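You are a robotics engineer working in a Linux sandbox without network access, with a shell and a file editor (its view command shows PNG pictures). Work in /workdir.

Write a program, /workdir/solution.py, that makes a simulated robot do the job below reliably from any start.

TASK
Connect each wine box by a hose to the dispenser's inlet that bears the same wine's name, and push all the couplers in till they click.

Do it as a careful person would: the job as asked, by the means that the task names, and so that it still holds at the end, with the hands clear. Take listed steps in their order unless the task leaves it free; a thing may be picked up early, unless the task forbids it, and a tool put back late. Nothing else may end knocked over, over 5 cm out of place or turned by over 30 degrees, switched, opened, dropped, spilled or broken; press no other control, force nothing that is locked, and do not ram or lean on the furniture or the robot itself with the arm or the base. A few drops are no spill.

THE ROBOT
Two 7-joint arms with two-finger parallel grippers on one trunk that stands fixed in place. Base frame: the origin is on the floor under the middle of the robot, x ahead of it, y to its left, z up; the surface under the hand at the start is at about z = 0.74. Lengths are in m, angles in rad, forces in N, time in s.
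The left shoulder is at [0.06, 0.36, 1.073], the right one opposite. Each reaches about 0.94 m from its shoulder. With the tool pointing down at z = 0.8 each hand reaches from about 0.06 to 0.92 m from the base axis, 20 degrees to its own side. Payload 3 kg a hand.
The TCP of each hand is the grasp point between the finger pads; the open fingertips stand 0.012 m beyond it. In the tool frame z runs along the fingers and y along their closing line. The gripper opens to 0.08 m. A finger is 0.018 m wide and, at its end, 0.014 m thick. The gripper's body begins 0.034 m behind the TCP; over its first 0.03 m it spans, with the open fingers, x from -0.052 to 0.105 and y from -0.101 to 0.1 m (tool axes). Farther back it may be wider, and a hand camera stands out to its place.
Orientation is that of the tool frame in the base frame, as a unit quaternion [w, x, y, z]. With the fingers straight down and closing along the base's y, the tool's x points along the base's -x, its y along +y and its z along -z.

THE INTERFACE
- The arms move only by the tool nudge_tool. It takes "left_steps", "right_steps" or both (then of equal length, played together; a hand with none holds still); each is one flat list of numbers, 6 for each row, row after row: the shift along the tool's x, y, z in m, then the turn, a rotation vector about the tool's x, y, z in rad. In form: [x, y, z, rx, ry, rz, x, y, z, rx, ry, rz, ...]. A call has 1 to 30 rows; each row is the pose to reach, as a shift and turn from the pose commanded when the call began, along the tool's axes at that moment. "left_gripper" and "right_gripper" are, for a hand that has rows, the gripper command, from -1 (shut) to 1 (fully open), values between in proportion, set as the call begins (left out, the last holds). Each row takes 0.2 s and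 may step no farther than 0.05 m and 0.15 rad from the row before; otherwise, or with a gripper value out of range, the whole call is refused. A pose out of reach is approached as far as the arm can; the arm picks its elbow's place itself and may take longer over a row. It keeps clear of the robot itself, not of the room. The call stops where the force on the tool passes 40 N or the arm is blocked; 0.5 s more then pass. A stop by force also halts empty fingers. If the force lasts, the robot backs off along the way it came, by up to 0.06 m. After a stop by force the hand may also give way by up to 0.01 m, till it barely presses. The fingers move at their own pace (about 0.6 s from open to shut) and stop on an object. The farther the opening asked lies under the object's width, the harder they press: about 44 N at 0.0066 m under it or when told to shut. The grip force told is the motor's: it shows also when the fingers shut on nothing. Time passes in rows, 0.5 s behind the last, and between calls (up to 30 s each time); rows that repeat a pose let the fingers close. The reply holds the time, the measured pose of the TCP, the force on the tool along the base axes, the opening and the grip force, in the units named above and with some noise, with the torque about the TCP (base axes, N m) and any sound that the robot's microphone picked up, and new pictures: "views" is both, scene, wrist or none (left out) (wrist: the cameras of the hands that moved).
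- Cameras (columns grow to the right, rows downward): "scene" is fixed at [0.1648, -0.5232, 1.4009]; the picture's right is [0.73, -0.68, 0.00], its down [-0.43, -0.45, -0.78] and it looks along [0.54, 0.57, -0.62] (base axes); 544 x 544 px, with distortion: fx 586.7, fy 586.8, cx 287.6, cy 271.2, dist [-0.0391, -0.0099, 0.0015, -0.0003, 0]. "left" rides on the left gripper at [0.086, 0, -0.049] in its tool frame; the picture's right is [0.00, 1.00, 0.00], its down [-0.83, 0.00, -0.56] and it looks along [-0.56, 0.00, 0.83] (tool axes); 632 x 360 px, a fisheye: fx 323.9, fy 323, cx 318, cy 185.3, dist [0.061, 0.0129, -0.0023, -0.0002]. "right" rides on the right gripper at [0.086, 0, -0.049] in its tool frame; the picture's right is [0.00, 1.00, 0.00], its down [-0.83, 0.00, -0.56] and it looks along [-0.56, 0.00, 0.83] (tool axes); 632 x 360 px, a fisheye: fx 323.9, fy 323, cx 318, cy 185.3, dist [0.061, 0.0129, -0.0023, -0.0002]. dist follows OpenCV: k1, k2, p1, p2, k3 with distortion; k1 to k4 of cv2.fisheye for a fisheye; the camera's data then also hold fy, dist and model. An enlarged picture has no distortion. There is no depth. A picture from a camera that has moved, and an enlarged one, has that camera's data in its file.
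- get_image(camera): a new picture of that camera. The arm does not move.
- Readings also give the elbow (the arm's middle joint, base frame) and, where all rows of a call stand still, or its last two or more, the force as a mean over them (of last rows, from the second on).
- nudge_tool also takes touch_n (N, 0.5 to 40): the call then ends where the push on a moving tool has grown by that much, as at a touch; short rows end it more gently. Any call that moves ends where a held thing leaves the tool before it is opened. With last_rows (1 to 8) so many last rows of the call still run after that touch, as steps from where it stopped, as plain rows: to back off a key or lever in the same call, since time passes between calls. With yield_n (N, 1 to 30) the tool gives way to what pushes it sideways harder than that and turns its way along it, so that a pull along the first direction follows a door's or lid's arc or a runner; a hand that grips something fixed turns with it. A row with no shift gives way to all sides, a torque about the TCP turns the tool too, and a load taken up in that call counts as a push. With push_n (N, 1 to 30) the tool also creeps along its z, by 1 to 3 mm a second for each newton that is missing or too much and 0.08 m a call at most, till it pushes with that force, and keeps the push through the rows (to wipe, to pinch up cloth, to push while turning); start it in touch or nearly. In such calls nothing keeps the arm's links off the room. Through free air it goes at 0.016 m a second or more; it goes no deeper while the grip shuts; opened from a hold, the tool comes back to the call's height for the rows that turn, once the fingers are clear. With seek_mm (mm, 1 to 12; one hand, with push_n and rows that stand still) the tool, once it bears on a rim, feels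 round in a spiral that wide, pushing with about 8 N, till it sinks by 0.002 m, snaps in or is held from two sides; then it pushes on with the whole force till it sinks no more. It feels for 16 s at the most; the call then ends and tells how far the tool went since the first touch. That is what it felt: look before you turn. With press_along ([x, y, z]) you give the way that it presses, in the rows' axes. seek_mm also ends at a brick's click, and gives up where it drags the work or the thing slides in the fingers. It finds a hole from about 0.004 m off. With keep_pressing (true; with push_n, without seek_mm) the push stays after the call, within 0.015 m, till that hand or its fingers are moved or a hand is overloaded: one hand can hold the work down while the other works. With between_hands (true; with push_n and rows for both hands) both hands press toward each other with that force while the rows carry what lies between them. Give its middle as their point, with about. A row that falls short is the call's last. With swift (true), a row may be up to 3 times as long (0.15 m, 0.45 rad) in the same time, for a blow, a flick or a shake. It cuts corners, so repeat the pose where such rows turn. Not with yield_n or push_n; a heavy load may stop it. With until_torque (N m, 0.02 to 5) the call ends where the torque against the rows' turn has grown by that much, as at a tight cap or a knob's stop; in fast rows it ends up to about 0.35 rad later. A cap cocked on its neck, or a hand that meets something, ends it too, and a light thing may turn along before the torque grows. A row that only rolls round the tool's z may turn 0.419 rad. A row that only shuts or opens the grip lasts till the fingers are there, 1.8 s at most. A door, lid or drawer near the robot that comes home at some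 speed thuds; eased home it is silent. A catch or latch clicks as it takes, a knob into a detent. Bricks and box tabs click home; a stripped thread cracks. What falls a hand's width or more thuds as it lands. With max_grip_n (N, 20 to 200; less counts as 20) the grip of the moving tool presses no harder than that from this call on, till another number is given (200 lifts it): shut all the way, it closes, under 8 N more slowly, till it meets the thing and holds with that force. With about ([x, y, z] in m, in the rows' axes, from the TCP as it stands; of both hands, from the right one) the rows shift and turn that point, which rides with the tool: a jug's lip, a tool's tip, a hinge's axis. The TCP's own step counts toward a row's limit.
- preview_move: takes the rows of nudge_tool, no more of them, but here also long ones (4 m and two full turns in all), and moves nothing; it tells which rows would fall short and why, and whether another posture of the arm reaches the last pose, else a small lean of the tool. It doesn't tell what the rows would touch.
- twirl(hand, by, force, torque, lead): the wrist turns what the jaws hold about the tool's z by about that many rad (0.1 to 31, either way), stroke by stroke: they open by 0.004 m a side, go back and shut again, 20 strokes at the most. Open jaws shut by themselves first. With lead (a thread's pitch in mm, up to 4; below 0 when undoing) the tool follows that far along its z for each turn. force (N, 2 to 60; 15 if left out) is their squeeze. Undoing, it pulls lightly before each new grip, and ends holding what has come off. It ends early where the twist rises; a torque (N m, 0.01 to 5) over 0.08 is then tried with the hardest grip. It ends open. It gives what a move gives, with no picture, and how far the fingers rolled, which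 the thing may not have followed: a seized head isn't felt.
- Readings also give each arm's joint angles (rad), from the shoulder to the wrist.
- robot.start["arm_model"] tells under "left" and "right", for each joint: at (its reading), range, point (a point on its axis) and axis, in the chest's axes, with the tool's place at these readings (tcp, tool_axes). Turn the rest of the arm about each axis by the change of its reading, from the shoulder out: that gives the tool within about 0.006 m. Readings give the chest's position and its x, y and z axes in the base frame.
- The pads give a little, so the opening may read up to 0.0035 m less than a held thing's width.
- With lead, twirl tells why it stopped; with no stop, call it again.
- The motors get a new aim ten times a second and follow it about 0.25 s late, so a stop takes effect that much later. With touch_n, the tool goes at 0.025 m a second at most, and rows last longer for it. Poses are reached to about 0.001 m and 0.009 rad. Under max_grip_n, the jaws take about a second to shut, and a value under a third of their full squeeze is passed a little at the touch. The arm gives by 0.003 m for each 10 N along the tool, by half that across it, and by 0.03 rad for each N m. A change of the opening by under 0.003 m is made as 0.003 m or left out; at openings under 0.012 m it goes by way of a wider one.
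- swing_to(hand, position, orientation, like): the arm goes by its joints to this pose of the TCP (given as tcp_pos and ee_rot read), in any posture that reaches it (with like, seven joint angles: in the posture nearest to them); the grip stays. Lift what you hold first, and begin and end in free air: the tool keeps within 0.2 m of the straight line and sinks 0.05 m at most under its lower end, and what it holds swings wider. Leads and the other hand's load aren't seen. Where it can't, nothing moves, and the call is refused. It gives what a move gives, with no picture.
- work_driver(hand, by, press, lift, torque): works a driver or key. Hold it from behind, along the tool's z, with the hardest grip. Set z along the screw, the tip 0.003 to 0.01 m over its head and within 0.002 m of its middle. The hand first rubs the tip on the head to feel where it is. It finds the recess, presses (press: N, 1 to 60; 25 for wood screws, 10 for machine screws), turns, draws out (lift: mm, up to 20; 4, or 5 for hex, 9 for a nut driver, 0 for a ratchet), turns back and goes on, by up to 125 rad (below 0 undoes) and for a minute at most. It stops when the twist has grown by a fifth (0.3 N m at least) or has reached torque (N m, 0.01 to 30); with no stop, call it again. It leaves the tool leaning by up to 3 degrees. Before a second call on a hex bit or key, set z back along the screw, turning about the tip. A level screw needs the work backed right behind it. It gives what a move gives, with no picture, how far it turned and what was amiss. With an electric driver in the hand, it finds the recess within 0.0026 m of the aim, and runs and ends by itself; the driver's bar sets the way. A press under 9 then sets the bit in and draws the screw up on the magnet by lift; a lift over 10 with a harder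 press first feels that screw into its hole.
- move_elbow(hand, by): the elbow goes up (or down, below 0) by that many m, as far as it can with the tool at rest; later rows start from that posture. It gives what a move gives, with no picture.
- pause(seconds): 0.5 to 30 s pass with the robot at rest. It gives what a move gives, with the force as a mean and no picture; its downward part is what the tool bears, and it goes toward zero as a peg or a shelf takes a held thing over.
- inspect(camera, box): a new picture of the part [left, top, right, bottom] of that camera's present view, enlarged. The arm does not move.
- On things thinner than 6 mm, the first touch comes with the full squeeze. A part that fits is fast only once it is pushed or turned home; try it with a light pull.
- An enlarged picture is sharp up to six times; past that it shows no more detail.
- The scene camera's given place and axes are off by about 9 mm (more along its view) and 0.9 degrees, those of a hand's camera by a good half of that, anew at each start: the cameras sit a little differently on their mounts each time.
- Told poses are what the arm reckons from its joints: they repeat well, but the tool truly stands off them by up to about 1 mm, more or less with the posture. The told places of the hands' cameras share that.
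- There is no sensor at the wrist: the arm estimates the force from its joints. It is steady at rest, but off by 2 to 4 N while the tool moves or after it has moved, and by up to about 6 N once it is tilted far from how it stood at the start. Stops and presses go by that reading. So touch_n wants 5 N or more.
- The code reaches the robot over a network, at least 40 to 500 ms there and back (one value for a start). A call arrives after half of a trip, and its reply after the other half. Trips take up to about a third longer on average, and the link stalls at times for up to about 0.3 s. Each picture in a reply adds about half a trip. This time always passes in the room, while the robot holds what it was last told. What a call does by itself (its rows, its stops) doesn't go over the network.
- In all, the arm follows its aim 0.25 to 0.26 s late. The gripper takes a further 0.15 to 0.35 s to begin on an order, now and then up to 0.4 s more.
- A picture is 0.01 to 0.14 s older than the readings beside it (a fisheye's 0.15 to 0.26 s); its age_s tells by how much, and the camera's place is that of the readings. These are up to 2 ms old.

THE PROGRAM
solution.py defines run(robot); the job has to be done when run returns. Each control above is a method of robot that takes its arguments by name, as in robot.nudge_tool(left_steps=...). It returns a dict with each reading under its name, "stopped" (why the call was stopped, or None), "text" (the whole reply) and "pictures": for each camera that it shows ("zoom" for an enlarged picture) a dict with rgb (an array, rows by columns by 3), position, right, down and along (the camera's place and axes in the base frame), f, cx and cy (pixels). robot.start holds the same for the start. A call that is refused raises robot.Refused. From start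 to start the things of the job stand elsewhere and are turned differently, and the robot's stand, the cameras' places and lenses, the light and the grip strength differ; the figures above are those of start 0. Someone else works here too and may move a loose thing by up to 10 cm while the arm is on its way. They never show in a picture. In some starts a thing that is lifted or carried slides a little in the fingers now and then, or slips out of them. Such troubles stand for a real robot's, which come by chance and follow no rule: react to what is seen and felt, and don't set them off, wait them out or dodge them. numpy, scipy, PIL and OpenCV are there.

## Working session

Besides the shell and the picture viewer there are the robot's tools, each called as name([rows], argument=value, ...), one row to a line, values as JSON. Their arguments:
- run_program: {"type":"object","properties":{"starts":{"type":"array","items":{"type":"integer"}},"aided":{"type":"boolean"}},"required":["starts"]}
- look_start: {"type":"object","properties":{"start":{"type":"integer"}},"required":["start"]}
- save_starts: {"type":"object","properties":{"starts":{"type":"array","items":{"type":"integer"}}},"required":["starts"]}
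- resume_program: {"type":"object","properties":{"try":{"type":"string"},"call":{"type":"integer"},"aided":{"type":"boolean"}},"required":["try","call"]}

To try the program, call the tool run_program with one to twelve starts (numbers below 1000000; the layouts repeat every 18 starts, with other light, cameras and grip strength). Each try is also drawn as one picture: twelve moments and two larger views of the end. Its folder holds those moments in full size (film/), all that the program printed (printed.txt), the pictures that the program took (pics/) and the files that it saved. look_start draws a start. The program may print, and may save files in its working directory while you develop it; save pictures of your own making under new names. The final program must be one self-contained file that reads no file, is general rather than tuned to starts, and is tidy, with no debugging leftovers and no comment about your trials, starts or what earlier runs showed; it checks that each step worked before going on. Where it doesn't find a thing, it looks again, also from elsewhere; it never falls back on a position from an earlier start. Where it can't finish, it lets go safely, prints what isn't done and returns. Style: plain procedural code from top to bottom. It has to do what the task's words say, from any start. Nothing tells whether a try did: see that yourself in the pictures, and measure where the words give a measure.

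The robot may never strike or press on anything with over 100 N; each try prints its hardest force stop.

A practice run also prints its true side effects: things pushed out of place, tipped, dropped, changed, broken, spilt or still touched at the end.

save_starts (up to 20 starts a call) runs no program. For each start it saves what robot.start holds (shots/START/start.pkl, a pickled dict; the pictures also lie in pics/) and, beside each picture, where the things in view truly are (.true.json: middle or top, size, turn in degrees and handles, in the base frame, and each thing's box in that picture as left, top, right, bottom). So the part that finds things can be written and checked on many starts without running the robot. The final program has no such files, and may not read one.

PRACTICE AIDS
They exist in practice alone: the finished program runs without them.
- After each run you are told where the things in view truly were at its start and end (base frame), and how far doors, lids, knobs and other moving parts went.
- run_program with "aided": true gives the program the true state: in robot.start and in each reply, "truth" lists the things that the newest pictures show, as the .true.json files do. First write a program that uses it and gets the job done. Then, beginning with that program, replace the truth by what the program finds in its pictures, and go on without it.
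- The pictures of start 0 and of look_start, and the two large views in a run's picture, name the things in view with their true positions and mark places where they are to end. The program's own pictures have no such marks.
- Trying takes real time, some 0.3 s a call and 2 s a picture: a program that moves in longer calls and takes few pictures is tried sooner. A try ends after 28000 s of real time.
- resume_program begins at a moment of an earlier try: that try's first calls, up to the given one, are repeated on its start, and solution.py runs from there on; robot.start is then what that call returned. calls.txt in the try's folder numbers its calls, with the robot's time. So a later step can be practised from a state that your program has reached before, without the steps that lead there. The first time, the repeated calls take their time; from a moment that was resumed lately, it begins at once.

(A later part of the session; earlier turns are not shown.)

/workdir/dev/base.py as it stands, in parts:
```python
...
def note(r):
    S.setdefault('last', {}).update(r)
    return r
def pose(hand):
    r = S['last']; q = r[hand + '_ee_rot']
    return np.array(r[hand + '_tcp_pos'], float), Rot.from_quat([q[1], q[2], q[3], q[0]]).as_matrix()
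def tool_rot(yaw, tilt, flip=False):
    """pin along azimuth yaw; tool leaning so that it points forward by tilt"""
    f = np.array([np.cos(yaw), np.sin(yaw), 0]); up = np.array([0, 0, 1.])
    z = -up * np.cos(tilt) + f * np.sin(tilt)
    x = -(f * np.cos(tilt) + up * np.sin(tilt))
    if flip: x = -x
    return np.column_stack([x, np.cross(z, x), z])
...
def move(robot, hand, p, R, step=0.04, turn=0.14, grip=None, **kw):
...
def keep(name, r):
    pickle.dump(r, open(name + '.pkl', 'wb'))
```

run_program(starts=[5])

```text
start 5: the program ran to its end; ended at 14 s after 10 calls; force stops 0; side effects: none; picture: runs/003_start5/film.png
truly, at the start (base frame, m): wine hose middle [0.577, -0.09, 0.744]; hose coupler middle [0.585, 0.207, 0.749], turned -1.0 degrees; hose coupler middle [0.569, -0.386, 0.749], turned -1.0 degrees; wine hose middle [0.613, 0.0, 0.744]; hose coupler middle [0.598, 0.296, 0.749], turned 3.0 degrees; hose coupler middle [0.628, -0.296, 0.749], turned 3.0 degrees; wine hose middle [0.713, -0.107, 0.744]; hose coupler middle [0.664, 0.182, 0.749], turned 14.0 degrees; hose coupler middle [0.679, -0.394, 0.749], turned -23.0 degrees; wine hose middle [0.691, -0.087, 0.745]; hose coupler middle [0.728, 0.208, 0.749], turned -6.0 degrees; hose coupler middle [0.639, -0.379, 0.749], turned -12.0 degrees; white wine box middle [0.855, 0.319, 0.807], turned -78.0 degrees; red wine box middle [0.85, 0.17, 0.807], turned -92.0 degrees; rose wine box middle [0.849, -0.271, 0.807], turned -86.0 degrees
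truly, at the end (base frame, m): wine hose middle [0.577, -0.09, 0.744]; hose coupler middle [0.585, 0.207, 0.749], turned -1.0 degrees; hose coupler middle [0.569, -0.386, 0.749], turned -1.0 degrees; wine hose middle [0.613, 0.0, 0.744]; hose coupler middle [0.598, 0.296, 0.749], turned 3.0 degrees; hose coupler middle [0.628, -0.296, 0.749], turned 3.0 degrees; wine hose middle [0.713, -0.107, 0.744]; hose coupler middle [0.664, 0.182, 0.749], turned 14.0 degrees; hose coupler middle [0.679, -0.394, 0.749], turned -23.0 degrees; wine hose middle [0.691, -0.087, 0.745]; hose coupler middle [0.728, 0.208, 0.749], turned -6.0 degrees; hose coupler middle [0.639, -0.379, 0.749], turned -12.0 degrees; red wine box middle [0.85, 0.17, 0.807], turned -92.0 degrees; white wine box middle [0.855, 0.319, 0.807], turned -78.0 degrees
right to [ 0.56 -0.27  1.15] err [ 0.0004 -0.0003  0.0006] 0.1 stop None F [-0.3, 0.8, -2.4] gap 0.08 q [0.129, -0.119, 0.148, 1.998, -0.284, 1.356, 0.342]
1.79 times; it has an f, cx and cy of its own
{'position': array([ 0.565 , -0.7893,  1.3746]), 'right': array([ 0.9984, -0.0564,  0.    ]), 'down': array([-0.0348, -0.6164, -0.7866]), 'along': array([ 0.0444,  0.7854, -0.6174]), 'f': 1031.0, 'cx': 344.0, 'cy': 527.2, 'age_s': 0.078} (544, 544, 3)
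right to [ 0.5  -0.33  1.1 ] err [-0.0004  0.001  -0.0008] 0.4 stop None F [0.4, 1.7, 0.0] gap 0.08 q [0.093, -0.347, -0.021, 2.368, -0.007, 1.117, 0.073]
left to [0.62 0.2  0.87] err [ 0.0003 -0.0005  0.0006] 0.0 stop None F [0.7, -0.1, -0.5] gap 0.08 q [0.166, 0.394, 0.115, 2.1, -0.073, 0.651, 0.33]
left to [0.66 0.17 0.83] err [0.     0.0011 0.    ] 0.3 stop None F [-1.6, 0.5, 0.3] gap 0.08 q [0.391, 0.538, -0.108, 2.128, -0.325, 0.154, 0.618]
left to [0.66 0.   0.83] err [ 0.0002 -0.0003 -0.0004] 0.4 stop None F [0.2, 0.1, -1.7] gap 0.08 q [0.675, 0.695, -0.14, 1.817, -0.297, 0.36, 0.852]
{'position': array([ 0.5622, -0.0014,  0.8464]), 'right': array([-0.0053,  1.    , -0.0003]), 'down': array([0.5854, 0.0034, 0.8107]), 'along': array([ 0.8107,  0.0042, -0.5854]), 'f': 1656.4, 'cx': 315.8, 'cy': 450.9, 'age_s': 0.198} (632, 632, 3)
left to [0.64  0.207 0.8  ] err [ 0.0007 -0.0014 -0.0008] 0.6 stop None F [1.6, -0.6, -0.9] gap 0.08 q [0.168, 0.585, 0.089, 2.012, -0.079, 0.546, 0.304]
{'position': array([0.5544, 0.2065, 0.848 ]), 'right': array([ 0.0042,  1.    , -0.008 ]), 'down': array([0.8277, 0.0011, 0.5611]), 'along': array([ 0.5611, -0.009 , -0.8278]), 'f': 774.7, 'cx': 315.8, 'cy': 519.5, 'age_s': 0.188} (632, 632, 3)
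2.39 times; it has an f, cx and cy of its own
```

```bash
cd /workdir; ls runs/003_start5/pics; python3 - <<'EOF'
import pickle, numpy as np, cv2
from scipy.spatial.transform import Rotation as Rot
z=pickle.load(open('runs/003_start5/profile.pkl','rb'))['pictures']['zoom']
cam=np.array(z['position']); p=np.array([0.56,-0.27,1.15])
def unit(v): return v/np.linalg.norm(v)
y = unit(p + [0,0,0.06] - cam); x = unit(np.array([-1., 0, 0]) - y * (y @ [-1, 0, 0])); R = np.column_stack([x, y, np.cross(x, y)])
im=cv2.resize(z['rgb'][:,:,::-1],None,fx=2,fy=2,interpolation=cv2.INTER_CUBIC)
def pr(X):
    c=np.array([z['right'],z['down'],z['along']])@(p+R@X-cam); return (int(2*(z['cx']+z['f']*c[0]/c[2])),int(2*(z['cy']+z['f']*c[1]/c[2])))
for a in np.arange(-0.08,0.121,0.02):
    cv2.line(im,pr([a,0,0.02]),pr([a,0,-0.2]),(0,255,0),1); cv2.putText(im,f'{a*1000:.0f}',pr([a,0,0.03]),0,0.5,(0,255,0))
for b in np.arange(-0.2,0.021,0.02):
    cv2.line(im,pr([-0.08,0,b]),pr([0.12,0,b]),(0,255,0),1); cv2.putText(im,f'{b*1000:.0f}',pr([-0.085,0,b]),0,0.5,(0,255,0))
cv2.imwrite('v/a.png',im)
from PIL import Image
M=Image.new('RGB',(632*2,360*2+632))
for i,n in enumerate(['v0','v1','v2','v4']):
    M.paste(Image.fromarray(pickle.load(open(f'runs/003_start5/{n}.pkl','rb'))['pictures']['left']['rgb']),((i%2)*632,(i//2)*360))
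for i,n in enumerate(['z1','z2']):
    M.paste(Image.fromarray(pickle.load(open(f'runs/003_start5/{n}.pkl','rb'))['pictures']['zoom']['rgb']),((i%2)*632,720))
M.save('v/b.png')
EOF
```

```text
000_left.json
000_left.png
000_right.json
000_right.png
000_scene.json
000_scene.png
002_scene.json
002_scene.png
003_zoom.json
003_zoom.png
005_left.json
005_left.png
006_left.json
006_left.png
008_left.json
008_left.png
009_zoom.json
009_zoom.png
010_left.json
010_left.png
012_zoom.json
012_zoom.png
```

View /workdir/v/a.png

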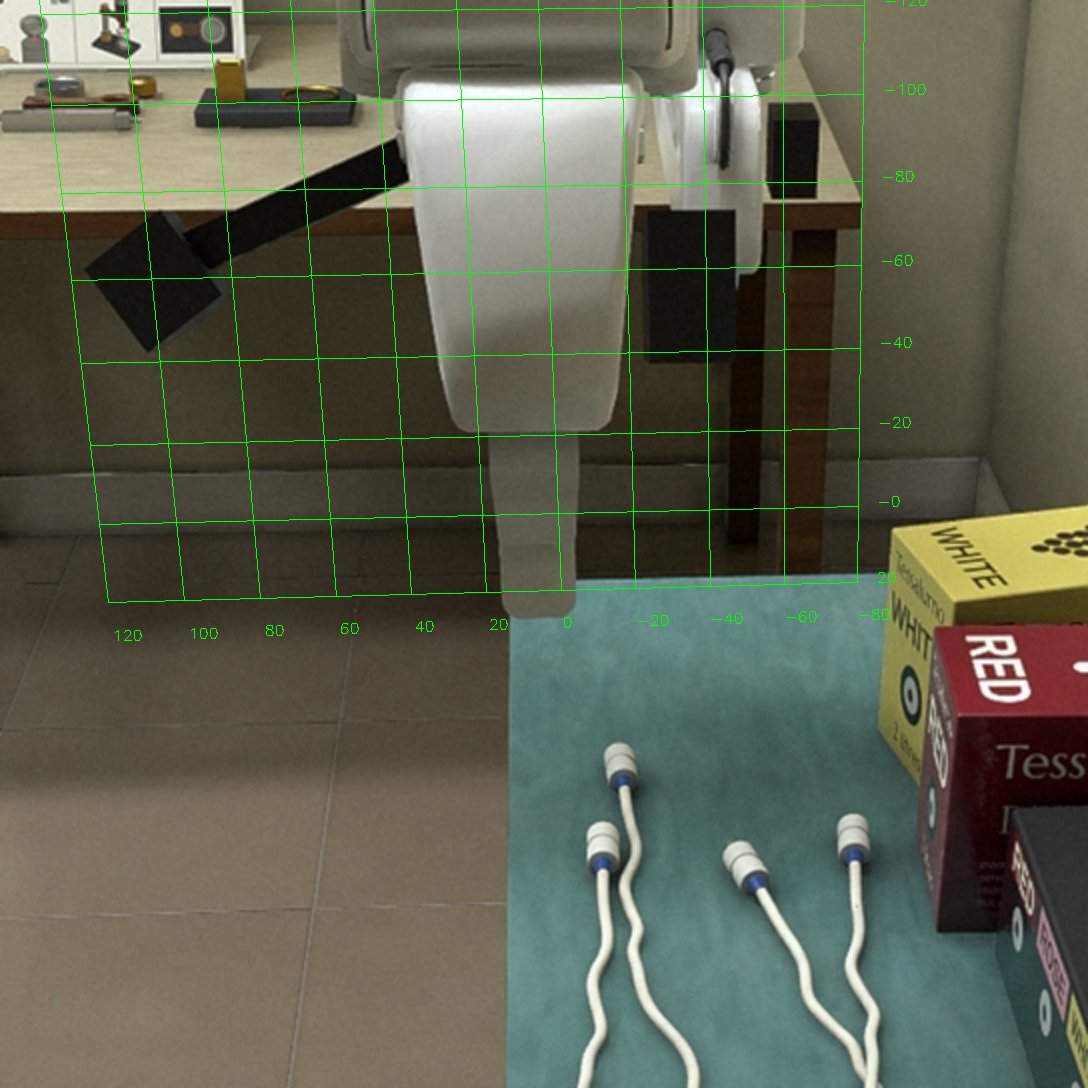

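View /workdir/v/b.png

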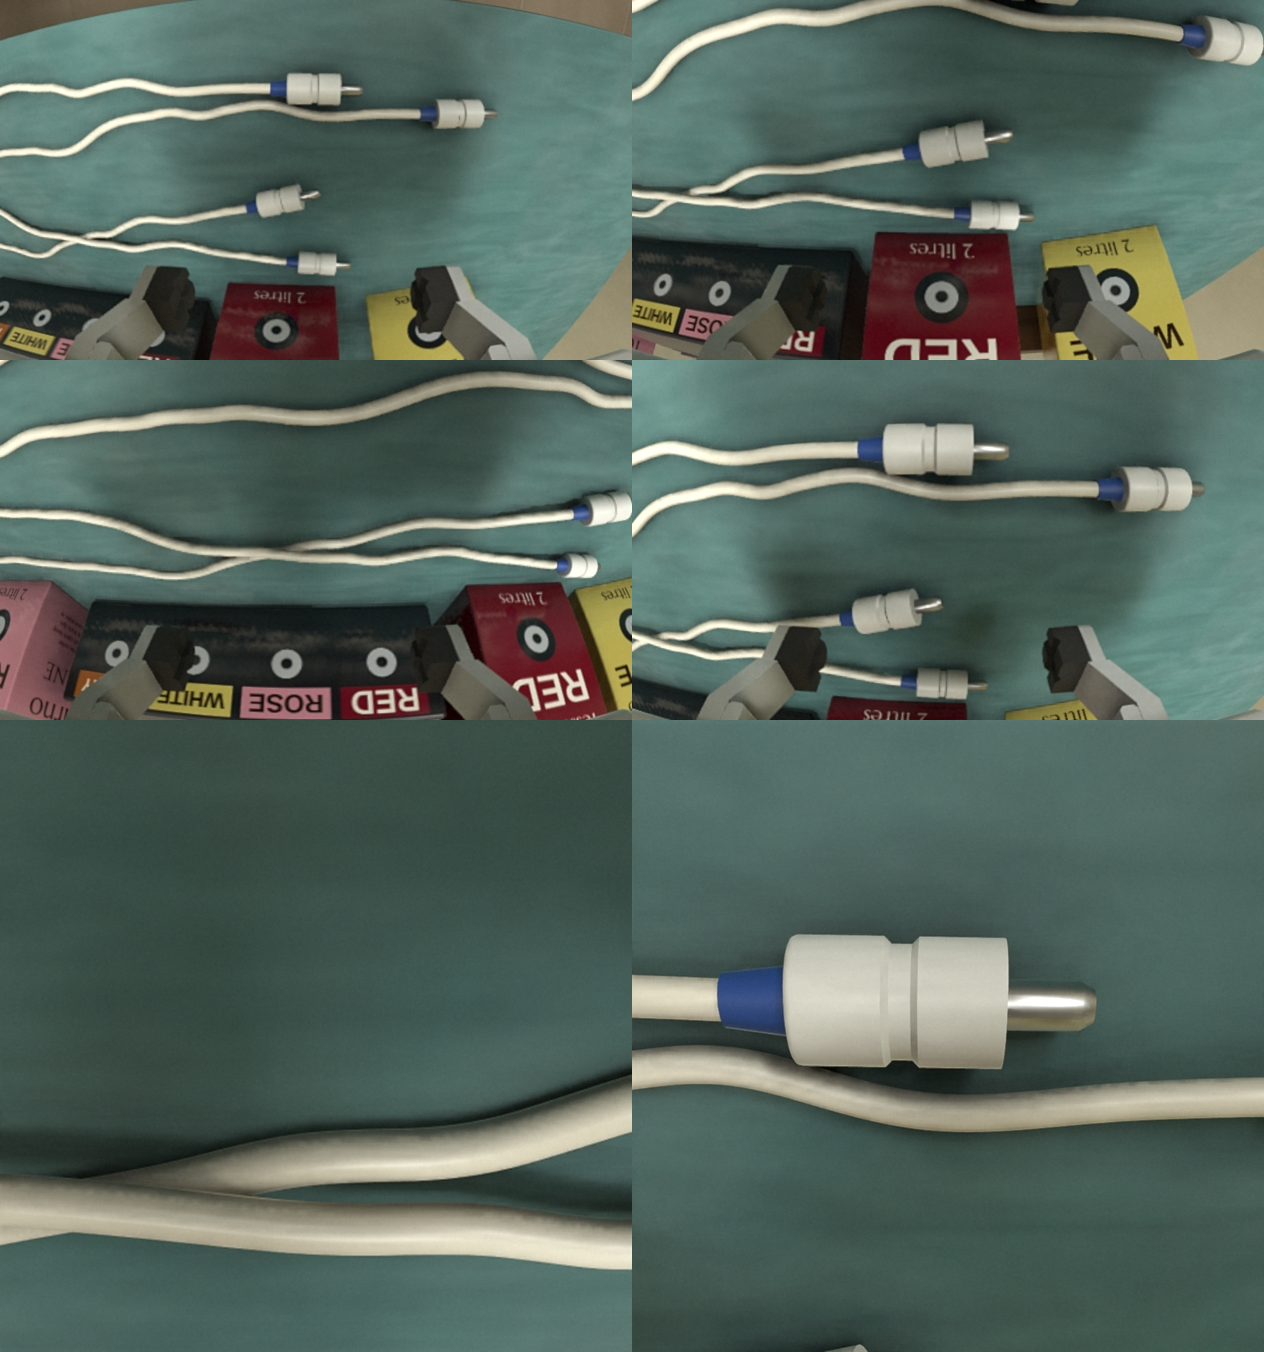

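```bash
cd /workdir; cat >> dev/base.py <<'EOF'
def axes(c): return np.array([c['right'], c['down'], c['along']], float)
def project(c, P):
    Q = (np.asarray(P, float) - c['position']) @ axes(c).T
    if c.get('model') == 'fisheye':
        r = np.hypot(Q[..., 0], Q[..., 1]) + 1e-12; t = np.arctan2(r, Q[..., 2]); k = c['dist']
        s = t * (1 + k[0] * t**2 + k[1] * t**4 + k[2] * t**6 + k[3] * t**8) / r
        x, y = Q[..., 0] * s, Q[..., 1] * s
    else:
        x, y = Q[..., 0] / Q[..., 2], Q[..., 1] / Q[..., 2]
        if 'dist' in c:
            k1, k2, p1, p2, k3 = c['dist']; r2 = x * x + y * y; g = 1 + k1 * r2 + k2 * r2**2 + k3 * r2**3
            x, y = x * g + 2 * p1 * x * y + p2 * (r2 + 2 * x * x), y * g + p1 * (r2 + 2 * y * y) + 2 * p2 * x * y
    return np.stack([c['cx'] + c['f'] * x, c['cy'] + c.get('fy', c['f']) * y], -1)
def ray(c, uv):
    uv = np.asarray(uv, float)
    x, y = (uv[..., 0] - c['cx']) / c['f'], (uv[..., 1] - c['cy']) / c.get('fy', c['f'])
    if c.get('model') == 'fisheye':
        d = np.hypot(x, y) + 1e-12; t = d.copy(); k = c['dist']
        for _ in range(12): t = d / (1 + k[0] * t**2 + k[1] * t**4 + k[2] * t**6 + k[3] * t**8)
        v = np.stack([x * np.sin(t) / d, y * np.sin(t) / d, np.cos(t)], -1)
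    else:
        v = np.stack([x, y, np.ones_like(x)], -1); v /= np.linalg.norm(v, axis=-1, keepdims=True)
    return v @ axes(c)
def zoom_at(robot, hand, P, half):
    p, R = pose(hand)
    c0 = robot.start['pictures'][hand]
    q = robot.start[hand + '_ee_rot']; R0 = Rot.from_quat([q[1], q[2], q[3], q[0]]).as_matrix(); p0 = np.array(robot.start[hand + '_tcp_pos'])
    c = dict(c0); c['position'] = p + R @ R0.T @ (c0['position'] - p0)
    for k in ('right', 'down', 'along'): c[k] = R @ R0.T @ c0[k]
    u, v = project(c, P)
    u = np.clip(u, half, 631 - half); v = np.clip(v, half, 359 - half)
    return robot.inspect(camera=hand, box=[int(u - half), int(v - half), int(u + half), int(v + half)])
EOF
cat > dev/kin.py <<'EOF'
import numpy as np, pickle
from scipy.spatial.transform import Rotation as Rot
from scipy.optimize import least_squares
M = pickle.load(open('/workdir/shots/0/start.pkl','rb'))['arm_model']
def fk(h, q):
    m = M[h]; R = np.eye(3); t = np.zeros(3); pts=[]
    for i in range(7):
        p = np.array(m['point'][i]); pts.append(R@p+t+[0,0,1.073])
        Ri = Rot.from_rotvec(np.array(m['axis'][i]) * (q[i] - m['at'][i])).as_matrix()
        t = R @ (p - Ri @ p) + t; R = R @ Ri
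    return R @ m['tcp'] + t + [0,0,1.073], R @ np.array(m['tool_axes']).T, pts
def ik(h, p, R, q0=None, reg=0.003):
    m = M[h]; lo, hi = np.array(m['range']).T
    q0 = np.array(m['at'] if q0 is None else q0)
    def f(q):
        a, A, _ = fk(h, q)
        return np.r_[a - p, 0.3 * Rot.from_matrix(A.T @ R).as_rotvec(), reg * (q - q0)]
    s = least_squares(f, np.clip(q0, lo + .03, hi - .03), bounds=(lo + .02, hi - .02))
    return s.x, np.linalg.norm(s.fun[:6])
EOF
cat > dev/t.py <<'EOF'
exec(open('dev/base.py').read()); exec(open('dev/kin.py').read())
for flip in (True, False):
  for tilt in (25, 35):
    print('flip', flip, 'tilt', tilt)
    for p, yaw in [([0.76,0.42,0.795],0),([0.76,0.42,0.795],30),([0.76,0.42,0.795],-30),([0.77,0.24,0.795],0),([0.78,0.0,0.785],0),([0.78,-0.13,0.785],0),([0.57,0.3,0.755],90),([0.65,0.44,0.755],90),([0.6,0.15,0.755],90),([0.6,0.0,0.755],-90)]:
        q0=np.array(M['left']['at']); q0[6]+= np.radians(yaw)-(np.pi if flip else 0)
        q,e=ik('left',np.array(p),tool_rot(np.radians(yaw),np.radians(tilt),flip),q0)
        print(p,yaw,q.round(2),round(e,4), fk('left',q)[2][3].round(2))
EOF
python3 dev/t.py
cat > dev/t2.py <<'EOF'
exec(open('dev/base.py').read())
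L=lambda n: pickle.load(open(f'runs/003_start5/{n}.pkl','rb'))['pictures']['left']
def tri(obs):
    A=np.zeros((3,3)); b=np.zeros(3)
    for c,uv in obs:
        d=ray(c,uv); Pm=np.eye(3)-np.outer(d,d); A+=Pm; b+=Pm@c['position']
    return np.linalg.solve(A,b)
print(tri([(L('v0'),(277,329)),(L('v1'),(941-632,297)),(L('v2'),(536,638-360))]))
print(tri([(L('v1'),(719-632,293)),(L('v2'),(286,662-360))]))
EOF
python3 dev/t2.py
```

```text
flip True tilt 25
[0.76, 0.42, 0.795] 0 [-0.18  0.77  0.09  1.87 -0.07  0.07 -3.2 ] 0.0001 [0.34 0.4  1.24]
[0.76, 0.42, 0.795] 30 [ 0.16  0.79 -0.26  1.84 -0.21  0.15 -2.41] 0.0001 [0.34 0.34 1.24]
[0.76, 0.42, 0.795] -30 [-0.66  0.9   0.56  1.8  -0.42  0.25 -3.63] 0.0001 [0.32 0.5  1.22]
[0.77, 0.24, 0.795] 0 [ 0.27  0.81 -0.11  1.79 -0.07  0.12 -2.87] 0.0001 [0.34 0.29 1.23]
[0.78, 0.0, 0.785] 0 [ 0.6   1.07 -0.17  1.29 -0.17  0.42 -2.45] 0.0001 [0.33 0.19 1.15]
[0.78, -0.13, 0.785] 0 [ 0.7   1.49 -0.22  0.48 -0.08  0.82 -2.38] 0.0085 [0.32 0.17 1.02]
[0.57, 0.3, 0.755] 90 [ 0.43  0.58 -0.24  2.2  -0.59  0.55 -0.81] 0.0001 [0.29 0.28 1.29]
[0.65, 0.44, 0.755] 90 [ 0.22  0.72 -0.3   1.99 -0.5   0.51 -1.13] 0.0001 [0.33 0.32 1.26]
[0.6, 0.15, 0.755] 90 [ 0.57  0.72 -0.12  1.89 -0.44  0.79 -0.75] 0.0001 [0.29 0.22 1.26]
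[0.6, 0.0, 0.755] -90 [-0.49  1.36  1.06  1.82 -1.24  0.63 -3.63] 0.0006 [0.37 0.45 1.1 ]
flip True tilt 35
[0.76, 0.42, 0.795] 0 [-0.19  0.8   0.08  1.93 -0.16 -0.2  -3.13] 0.0001 [0.34 0.41 1.23]
[0.76, 0.42, 0.795] 30 [ 0.4   0.87 -0.5   1.91 -0.05 -0.07 -2.41] 0.0001 [0.34 0.28 1.22]
[0.76, 0.42, 0.795] -30 [-0.8   0.99  0.67  1.85 -0.54  0.07 -3.63] 0.0002 [0.31 0.54 1.19]
[0.77, 0.24, 0.795] 0 [ 0.37  0.85 -0.2   1.86  0.06 -0.14 -2.92] 0.0001 [0.34 0.27 1.22]
[0.78, 0.0, 0.785] 0 [ 0.77  1.1  -0.39  1.39 -0.11  0.19 -2.36] 0.0001 [0.31 0.16 1.15]
[0.78, -0.13, 0.785] 0 [ 0.75  1.4  -0.27  0.72 -0.26  0.58 -2.19] 0.0004 [0.31 0.16 1.05]
[0.57, 0.3, 0.755] 90 [ 0.47  0.62 -0.22  2.14 -0.73  0.72 -0.66] 0.0001 [0.29 0.26 1.28]
[0.65, 0.44, 0.755] 90 [ 0.31  0.75 -0.35  1.95 -0.68  0.61 -0.93] 0.0001 [0.33 0.3  1.25]
[0.6, 0.15, 0.755] 90 [ 0.63  0.78 -0.14  1.8  -0.53  0.97 -0.67] 0.0001 [0.29 0.2  1.24]
[0.6, 0.0, 0.755] -90 [-0.68  1.71  1.24  1.84 -1.52  0.74 -3.63] 0.0074 [0.35 0.49 1.  ]
flip False tilt 25
[0.76, 0.42, 0.795] 0 [-0.18  0.77  0.09  1.87 -0.07  0.07 -0.06] 0.0001 [0.34 0.4  1.24]
[0.76, 0.42, 0.795] 30 [ 0.16  0.79 -0.26  1.84 -0.21  0.15  0.73] 0.0001 [0.34 0.34 1.24]
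[0.76, 0.42, 0.795] -30 [-0.45  0.81  0.37  1.82  0.13  0.22 -0.87] 0.0001 [0.33 0.46 1.23]
[0.77, 0.24, 0.795] 0 [ 0.27  0.81 -0.11  1.79 -0.07  0.12  0.28] 0.0001 [0.34 0.29 1.23]
[0.78, 0.0, 0.785] 0 [ 0.6   1.07 -0.17  1.29 -0.17  0.42  0.69] 0.0001 [0.33 0.19 1.15]
[0.78, -0.13, 0.785] 0 [ 0.7   1.49 -0.22  0.48 -0.08  0.82  0.76] 0.0085 [0.32 0.17 1.02]
[0.57, 0.3, 0.755] 90 [ 0.79  0.66 -0.55  2.23 -0.19  0.47  2.06] 0.0001 [0.27 0.21 1.28]
[0.65, 0.44, 0.755] 90 [ 0.22  0.72 -0.3   1.99 -0.5   0.51  2.01] 0.0001 [0.33 0.32 1.26]
[0.6, 0.15, 0.755] 90 [ 1.03  0.84 -0.59  1.91  0.08  0.74  2.06] 0.0001 [0.24 0.14 1.23]
[0.6, 0.0, 0.755] -90 [ 0.15  0.82  0.43  1.92  0.33  0.28 -1.46] 0.0001 [0.33 0.29 1.23]
flip False tilt 35
[0.76, 0.42, 0.795] 0 [-0.19  0.8   0.08  1.93 -0.16 -0.2   0.01] 0.0001 [0.34 0.41 1.23]
[0.76, 0.42, 0.795] 30 [ 0.4   0.87 -0.5   1.91 -0.05 -0.07  0.73] 0.0001 [0.34 0.28 1.22]
[0.76, 0.42, 0.795] -30 [-0.7   0.92  0.61  1.88 -0.07  0.04 -0.86] 0.0001 [0.31 0.51 1.21]
[0.77, 0.24, 0.795] 0 [ 0.37  0.85 -0.2   1.86  0.06 -0.14  0.22] 0.0001 [0.34 0.27 1.22]
[0.78, 0.0, 0.785] 0 [ 0.77  1.1  -0.39  1.39 -0.11  0.19  0.78] 0.0001 [0.31 0.16 1.15]
[0.78, -0.13, 0.785] 0 [ 0.75  1.4  -0.27  0.72 -0.26  0.58  0.95] 0.0004 [0.31 0.16 1.05]
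[0.57, 0.3, 0.755] 90 [ 1.04  0.81 -0.74  2.18 -0.09  0.57  2.06] 0.0001 [0.25 0.16 1.25]
[0.65, 0.44, 0.755] 90 [ 0.5   0.81 -0.54  1.97 -0.44  0.54  2.06] 0.0001 [0.32 0.26 1.24]
[0.6, 0.15, 0.755] 90 [ 1.2   0.99 -0.75  1.82  0.15  0.88  2.06] 0.0001 [0.22 0.1  1.2 ]
[0.6, 0.0, 0.755] -90 [-0.09  0.92  0.65  1.94  0.38  0.21 -1.64] 0.0001 [0.35 0.34 1.21]
[0.7705 0.1654 0.7825]
[ 0.7963 -0.022   0.785 ]
```

```bash
cd /workdir; cat > dev/e2.py <<'EOF'
def run(robot):
    note(robot.start)
    T = np.radians(35)
    c = np.array([0.565, 0.378, 0.749]); yaw = np.radians(90)
    f = np.array([np.cos(yaw), np.sin(yaw), 0])
    R = tool_rot(yaw, T, True)
    g = c - 0.0045 * f + [0, 0, 0.0075]
    move(robot, 'left', [0.55, 0.3, 1.0], tool_rot(yaw, T, True), grip=0.0)
    r = move(robot, 'left', g + [0, 0, 0.05], R, views='both'); keep('a0', r)
    r = move(robot, 'left', g, R, step=0.01, views='wrist'); keep('a1', r)
    r = note(robot.nudge_tool(left_steps=[0]*6, left_gripper=-1, views='wrist')); keep('a2', r); print(r['text'])
    r = move(robot, 'left', g + [0, 0, 0.08], R, views='both'); keep('a3', r)
    r = move(robot, 'left', [0.66, 0.3, 0.82], tool_rot(0, T, True), views='both'); keep('a4', r)
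    r = note(robot.inspect(camera='left', box=[228, 180, 408, 360])); keep('a5', r)
    box = [t for t in r['truth'] if t['name'] == 'red wine box'] or [t for t in pickle.load(open('a4.pkl','rb'))['truth'] if t['name'] == 'red wine box']
    print(box)
    box = box[0]
    yaw = np.radians(box['yaw'] + 90); f = np.array([np.cos(yaw), np.sin(yaw), 0])
    s = np.array(box['centre']) - 0.085 * f; s[2] = 0.785
    R = tool_rot(yaw, T, True)
    r = move(robot, 'left', s - f * 0.09 + [0, 0, 0.0075], R, views='both'); keep('a6', r)
    r = move(robot, 'left', s - f * 0.04 + [0, 0, 0.0075], R, step=0.02, views='both'); keep('a7', r)
    for i in range(12):
        r = move(robot, 'left', s - f * (0.034 - 0.002 * i) + [0, 0, 0.0075], R, views='none')
        print([l for l in r['text'].split('\n') if 'ound' in l or 'lick' in l], r['left_wrist_torque'])
    print(r['text'])
    r = note(robot.nudge_tool(left_steps=[0]*6, left_gripper=0, views='both')); keep('a8', r)
    r = move(robot, 'left', s - f * 0.05 + [0, 0, 0.08], R, views='both'); keep('a9', r)
EOF
cat dev/base.py dev/e2.py > solution.py
cat > dev/mont.py <<'EOF'
import sys, glob, os
from PIL import Image
# mont.py out cols scale files...
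out, cols, scale = sys.argv[1], int(sys.argv[2]), float(sys.argv[3])
ims=[Image.open(f).convert('RGB') for f in sys.argv[4:]]
ims=[i.resize((int(i.width*scale),int(i.height*scale)),Image.LANCZOS) for i in ims]
rows=[ims[i:i+cols] for i in range(0,len(ims),cols)]
W=max(sum(i.width for i in r) for r in rows); H=sum(max(i.height for i in r) for r in rows)
M=Image.new('RGB',(W,H)); y=0
for r in rows:
    x=0
    for i in r: M.paste(i,(x,y)); x+=i.width
    y+=max(i.height for i in r)
M.save(out)
EOF
```

```text
(no output)
```

run_program(starts=[14], aided=true)

```text
start 14: the program ran to its end; ended at 31 s after 23 calls; force stops 0; side effects: none; picture: runs/004_start14/film.png
truly, at the start (base frame, m): wine hose middle [0.563, 0.082, 0.744]; hose coupler middle [0.565, 0.378, 0.749], turned 0.0 degrees; hose coupler middle [0.561, -0.215, 0.749], turned 0.0 degrees; wine hose middle [0.605, -0.036, 0.744]; hose coupler middle [0.63, 0.259, 0.749], turned -5.0 degrees; hose coupler middle [0.581, -0.332, 0.749], turned -5.0 degrees; wine hose middle [0.66, -0.08, 0.744]; hose coupler middle [0.681, 0.216, 0.749], turned -4.0 degrees; hose coupler middle [0.64, -0.376, 0.749], turned -4.0 degrees; wine hose middle [0.699, 0.061, 0.744]; hose coupler middle [0.708, 0.358, 0.749], turned -2.0 degrees; hose coupler middle [0.69, -0.235, 0.749], turned -2.0 degrees
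truly, at the end (base frame, m): wine hose middle [0.567, 0.081, 0.747]; hose coupler middle [0.727, 0.299, 0.75], turned -90.0 degrees; hose coupler middle [0.564, -0.196, 0.749], turned 19.0 degrees; wine hose middle [0.605, -0.036, 0.744]; hose coupler middle [0.63, 0.259, 0.749], turned -5.0 degrees; hose coupler middle [0.581, -0.332, 0.749], turned -5.0 degrees; wine hose middle [0.66, -0.08, 0.744]; hose coupler middle [0.681, 0.216, 0.749], turned -4.0 degrees; hose coupler middle [0.64, -0.376, 0.749], turned -4.0 degrees; wine hose middle [0.699, 0.061, 0.744]; hose coupler middle [0.708, 0.358, 0.749], turned -2.0 degrees; hose coupler middle [0.69, -0.235, 0.749], turned -2.0 degrees; red wine box middle [0.85, 0.274, 0.807], turned -87.0 degrees; white wine box middle [0.833, 0.405, 0.807], turned -89.0 degrees
 0.75, -0.148, 1.789, -1.817, -0.024, -1.185]
[] [-0.02, 0.19, 0.09]
left to [0.7202 0.2672 0.7925] err [-0.001  -0.0004 -0.0003] 0.3 stop None F [-10.3, 1.4, 1.5] gap 0.0164 q [0.143, 0.759, -0.134, 1.772, -1.852, -0.024, -1.154]
[] [-0.14, 0.23, 0.07]
left to [0.7221 0.2673 0.7925] err [ 0.0019 -0.0003 -0.0005] 0.3 stop None F [-4.5, -1.8, -1.2] gap 0.0164 q [0.162, 0.768, -0.161, 1.765, -1.792, -0.033, -1.208]
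[] [-0.08, 0.2, 0.2]
left to [0.7241 0.2674 0.7925] err [-0.0001 -0.0003 -0.0004] 0.3 stop None F [-3.3, -1.3, -2.8] gap 0.0164 q [0.166, 0.768, -0.162, 1.765, -1.787, -0.035, -1.213]
[] [-0.06, 0.22, 0.24]
left to [0.7261 0.2675 0.7925] err [-0.0005  0.0001  0.    ] 0.3 stop None F [-6.3, -1.6, -0.7] gap 0.0164 q [0.166, 0.77, -0.168, 1.763, -1.761, -0.044, -1.229]
[] [0.0, 0.18, 0.23]
left to [0.7281 0.2676 0.7925] err [0.0008 0.0016 0.0014] 0.4 stop None F [-5.2, 0.2, 0.5] gap 0.0164 q [0.168, 0.773, -0.175, 1.759, -1.733, -0.047, -1.253]
[] [-0.06, 0.35, 0.02]
left to [0.7301 0.2677 0.7925] err [-0.0005  0.0002 -0.0006] 0.2 stop None F [-6.9, 1.0, 2.0] gap 0.0164 q [0.168, 0.78, -0.175, 1.752, -1.728, -0.049, -1.264]
[] [-0.06, 0.35, 0.22]
left to [0.7321 0.2678 0.7925] err [-0.     -0.0004 -0.0003] 0.5 stop None F [-5.0, -0.8, 0.5] gap 0.0164 q [0.18, 0.782, -0.187, 1.763, -1.649, -0.047, -1.34]
[] [0.1, 0.43, 0.29]
left to [0.7341 0.2679 0.7925] err [-0.     -0.0004 -0.0002] 0.2 stop None F [-5.1, -1.8, 0.7] gap 0.0164 q [0.178, 0.791, -0.187, 1.74, -1.707, -0.056, -1.278]
[] [-0.05, 0.44, 0.25]
clock: 27.5
left_tcp_pos: [0.7341, 0.2675, 0.7923]
left_ee_rot: [-0.007, 0.953, 0.025, 0.302]
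left_ft_force: [-5.1, -1.8, 0.7]
left_wrist_torque: [-0.05, 0.44, 0.25]
left_finger_gap: 0.0164
left_grasp_force: 44.4
left_joint angles: [0.178, 0.791, -0.187, 1.74, -1.707, -0.056, -1.278]
left_elbow: [0.34, 0.3252, 1.238]
right_tcp_pos: [0.5186, -0.1527, 1.1045]
right_ee_rot: [0.0, 0.0, 1.0, 0.0]
right_ft_force: [-0.3, 0.1, -0.3]
right_wrist_torque: [0.15, -0.02, -0.04]
right_finger_gap: 0.0799
right_grasp_force: 0.0
right_joint angles: [0.321, -0.157, 0.098, 2.161, 0.017, 1.138, 0.41]
right_elbow: [0.0869, -0.3421, 1.3981]
left joints allow a turn about the tool's z of: [3.665, -3.491]
chest position: [-0.0001, -0.0001, 1.073]
chest axes: [[1.0, 0.0, 0.0002], [0.0, 1.0, 0.0], [-0.0002, 0.0, 1.0]]
left to [0.6962 0.2659 0.865 ] err [ 0.002   0.0008 -0.0001] 0.3 stop None F [1.2, 0.2, -1.6] gap 0.0403 q [0.19, 0.534, -0.187, 2.012, -1.457, -0.026, -1.566]
```

```bash
cd /workdir; cut -c1-260 runs/004_start14/printed.txt | head -32; ls runs/004_start14/pics | grep png | tr '\n' ' '; cd runs/004_start14/pics; python3 ../../../dev/mont.py /workdir/v/a.png 3 0.8 $(ls *left.png | tail -n +2) *zoom.png; python3 ../../../dev/mont.py /workdir/v/b.png 3 0.9 $(ls *scene.png | tail -n +2)
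```

```text
left to [0.55 0.3  1.  ] err [-0.0004  0.0002 -0.0001] 0.2 stop None F [-0.3, -0.6, 0.5] gap 0.04 q [0.22, 0.042, 0.093, 2.231, -0.642, 1.171, -0.913]
left to [0.565  0.3735 0.8065] err [ 0.0008 -0.0008 -0.0002] 0.2 stop None F [-0.7, -0.4, -0.4] gap 0.04 q [0.138, 0.443, -0.03, 2.241, -0.92, 0.777, -0.682]
left to [0.565  0.3735 0.7565] err [-0.0001  0.0002 -0.0001] 0.3 stop None F [-0.8, 0.2, 0.4] gap 0.04 q [0.152, 0.571, -0.056, 2.197, -0.988, 0.712, -0.586]
clock: 8.3
left_tcp_pos: [0.5649, 0.3736, 0.7565]
left_ee_rot: [-0.211, 0.673, 0.676, 0.214]
left_ft_force: [-0.5, 0.4, 0.3]
left_mean force: [-0.58, 0.36, 0.29]
left_wrist_torque: [0.05, 0.08, 0.02]
left_finger_gap: 0.0164
left_grasp_force: 44.5
left_joint angles: [0.152, 0.569, -0.056, 2.197, -0.988, 0.712, -0.586]
left_elbow: [0.2979, 0.3281, 1.2951]
right_tcp_pos: [0.5187, -0.1528, 1.1045]
right_ee_rot: [0.0, 0.0, 1.0, 0.0]
right_ft_force: [-1.5, 0.7, 0.2]
right_mean force: [-1.47, 0.7, 0.21]
right_wrist_torque: [0.09, -0.1, -0.07]
right_finger_gap: 0.0799
right_grasp_force: 0.0
right_joint angles: [0.321, -0.157, 0.098, 2.161, 0.017, 1.138, 0.41]
right_elbow: [0.0869, -0.3421, 1.3981]
left joints allow a turn about the tool's z of: [3.142, -4.014]
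chest position: [0.0, -0.0001, 1.073]
chest axes: [[1.0, 0.0, 0.0], [0.0, 1.0, 0.0], [0.0, 0.0, 1.0]]
left to [0.565  0.3735 0.8365] err [0.0001 0.     0.0006] 0.3 stop None F [0.1, -0.1, -1.9] gap 0.0164 q [0.133, 0.363, -0.019, 2.269, -0.885, 0.812, -0.733]
left to [0.66 0.3  0.82] err [ 0.     -0.0002 -0.0009] 0.4 stop None F [1.3, 1.4, -0.9] gap 0.0164 q [-0.042, 0.581, 0.033, 1.962, -2.281, 0.017, -0.885]
[{'name': 'red wine box', 'centre': [0.831, 0.273, 0.807], 'size': [0.1, 0.17, 0.135], 'yaw': -87.0, 'tilt': 0, 'foot_top_z': [0.74, 0.875]}]
left to [0.6562 0.2638 0.7925] err [-0.0008  0.0002 -0.0001] 0.5 stop None F [1.3, 0.4, -1.2] gap 0.0164 q [0.016, 0.63, 0.051, 1.967, -2.213, 0.101, -0.855]
left to [0.7062 0.2665 0.7925] err [ 0.0008 -0.0003  0.0005] 0.3 stop None F [0.3, -0.1, -1.4] gap 0.0164 q [0.117, 0.728, -0.093, 1.81, -1.946, 0.01, -1.075]
left to [0.7122 0.2668 0.7925] err [ 0.0003  0.0004 -0.0001] 0.2 stop None F [1.5, -0.1, -1.8] gap 0.0164 q [0.12, 0.744, -0.105, 1.789, -1.922, -0.005, -1.103]
[] [0.0, 0.14, 0.17]
000_left.png 000_right.png 000_scene.png 002_left.png 002_scene.png 003_left.png 004_left.png 005_left.png 005_scene.png 006_left.png 006_scene.png 007_zoom.png 008_left.png 008_scene.png 009_left.png 009_scene.png 024_left.png 024_scene.png 025_left.png 025_scene.png 
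```

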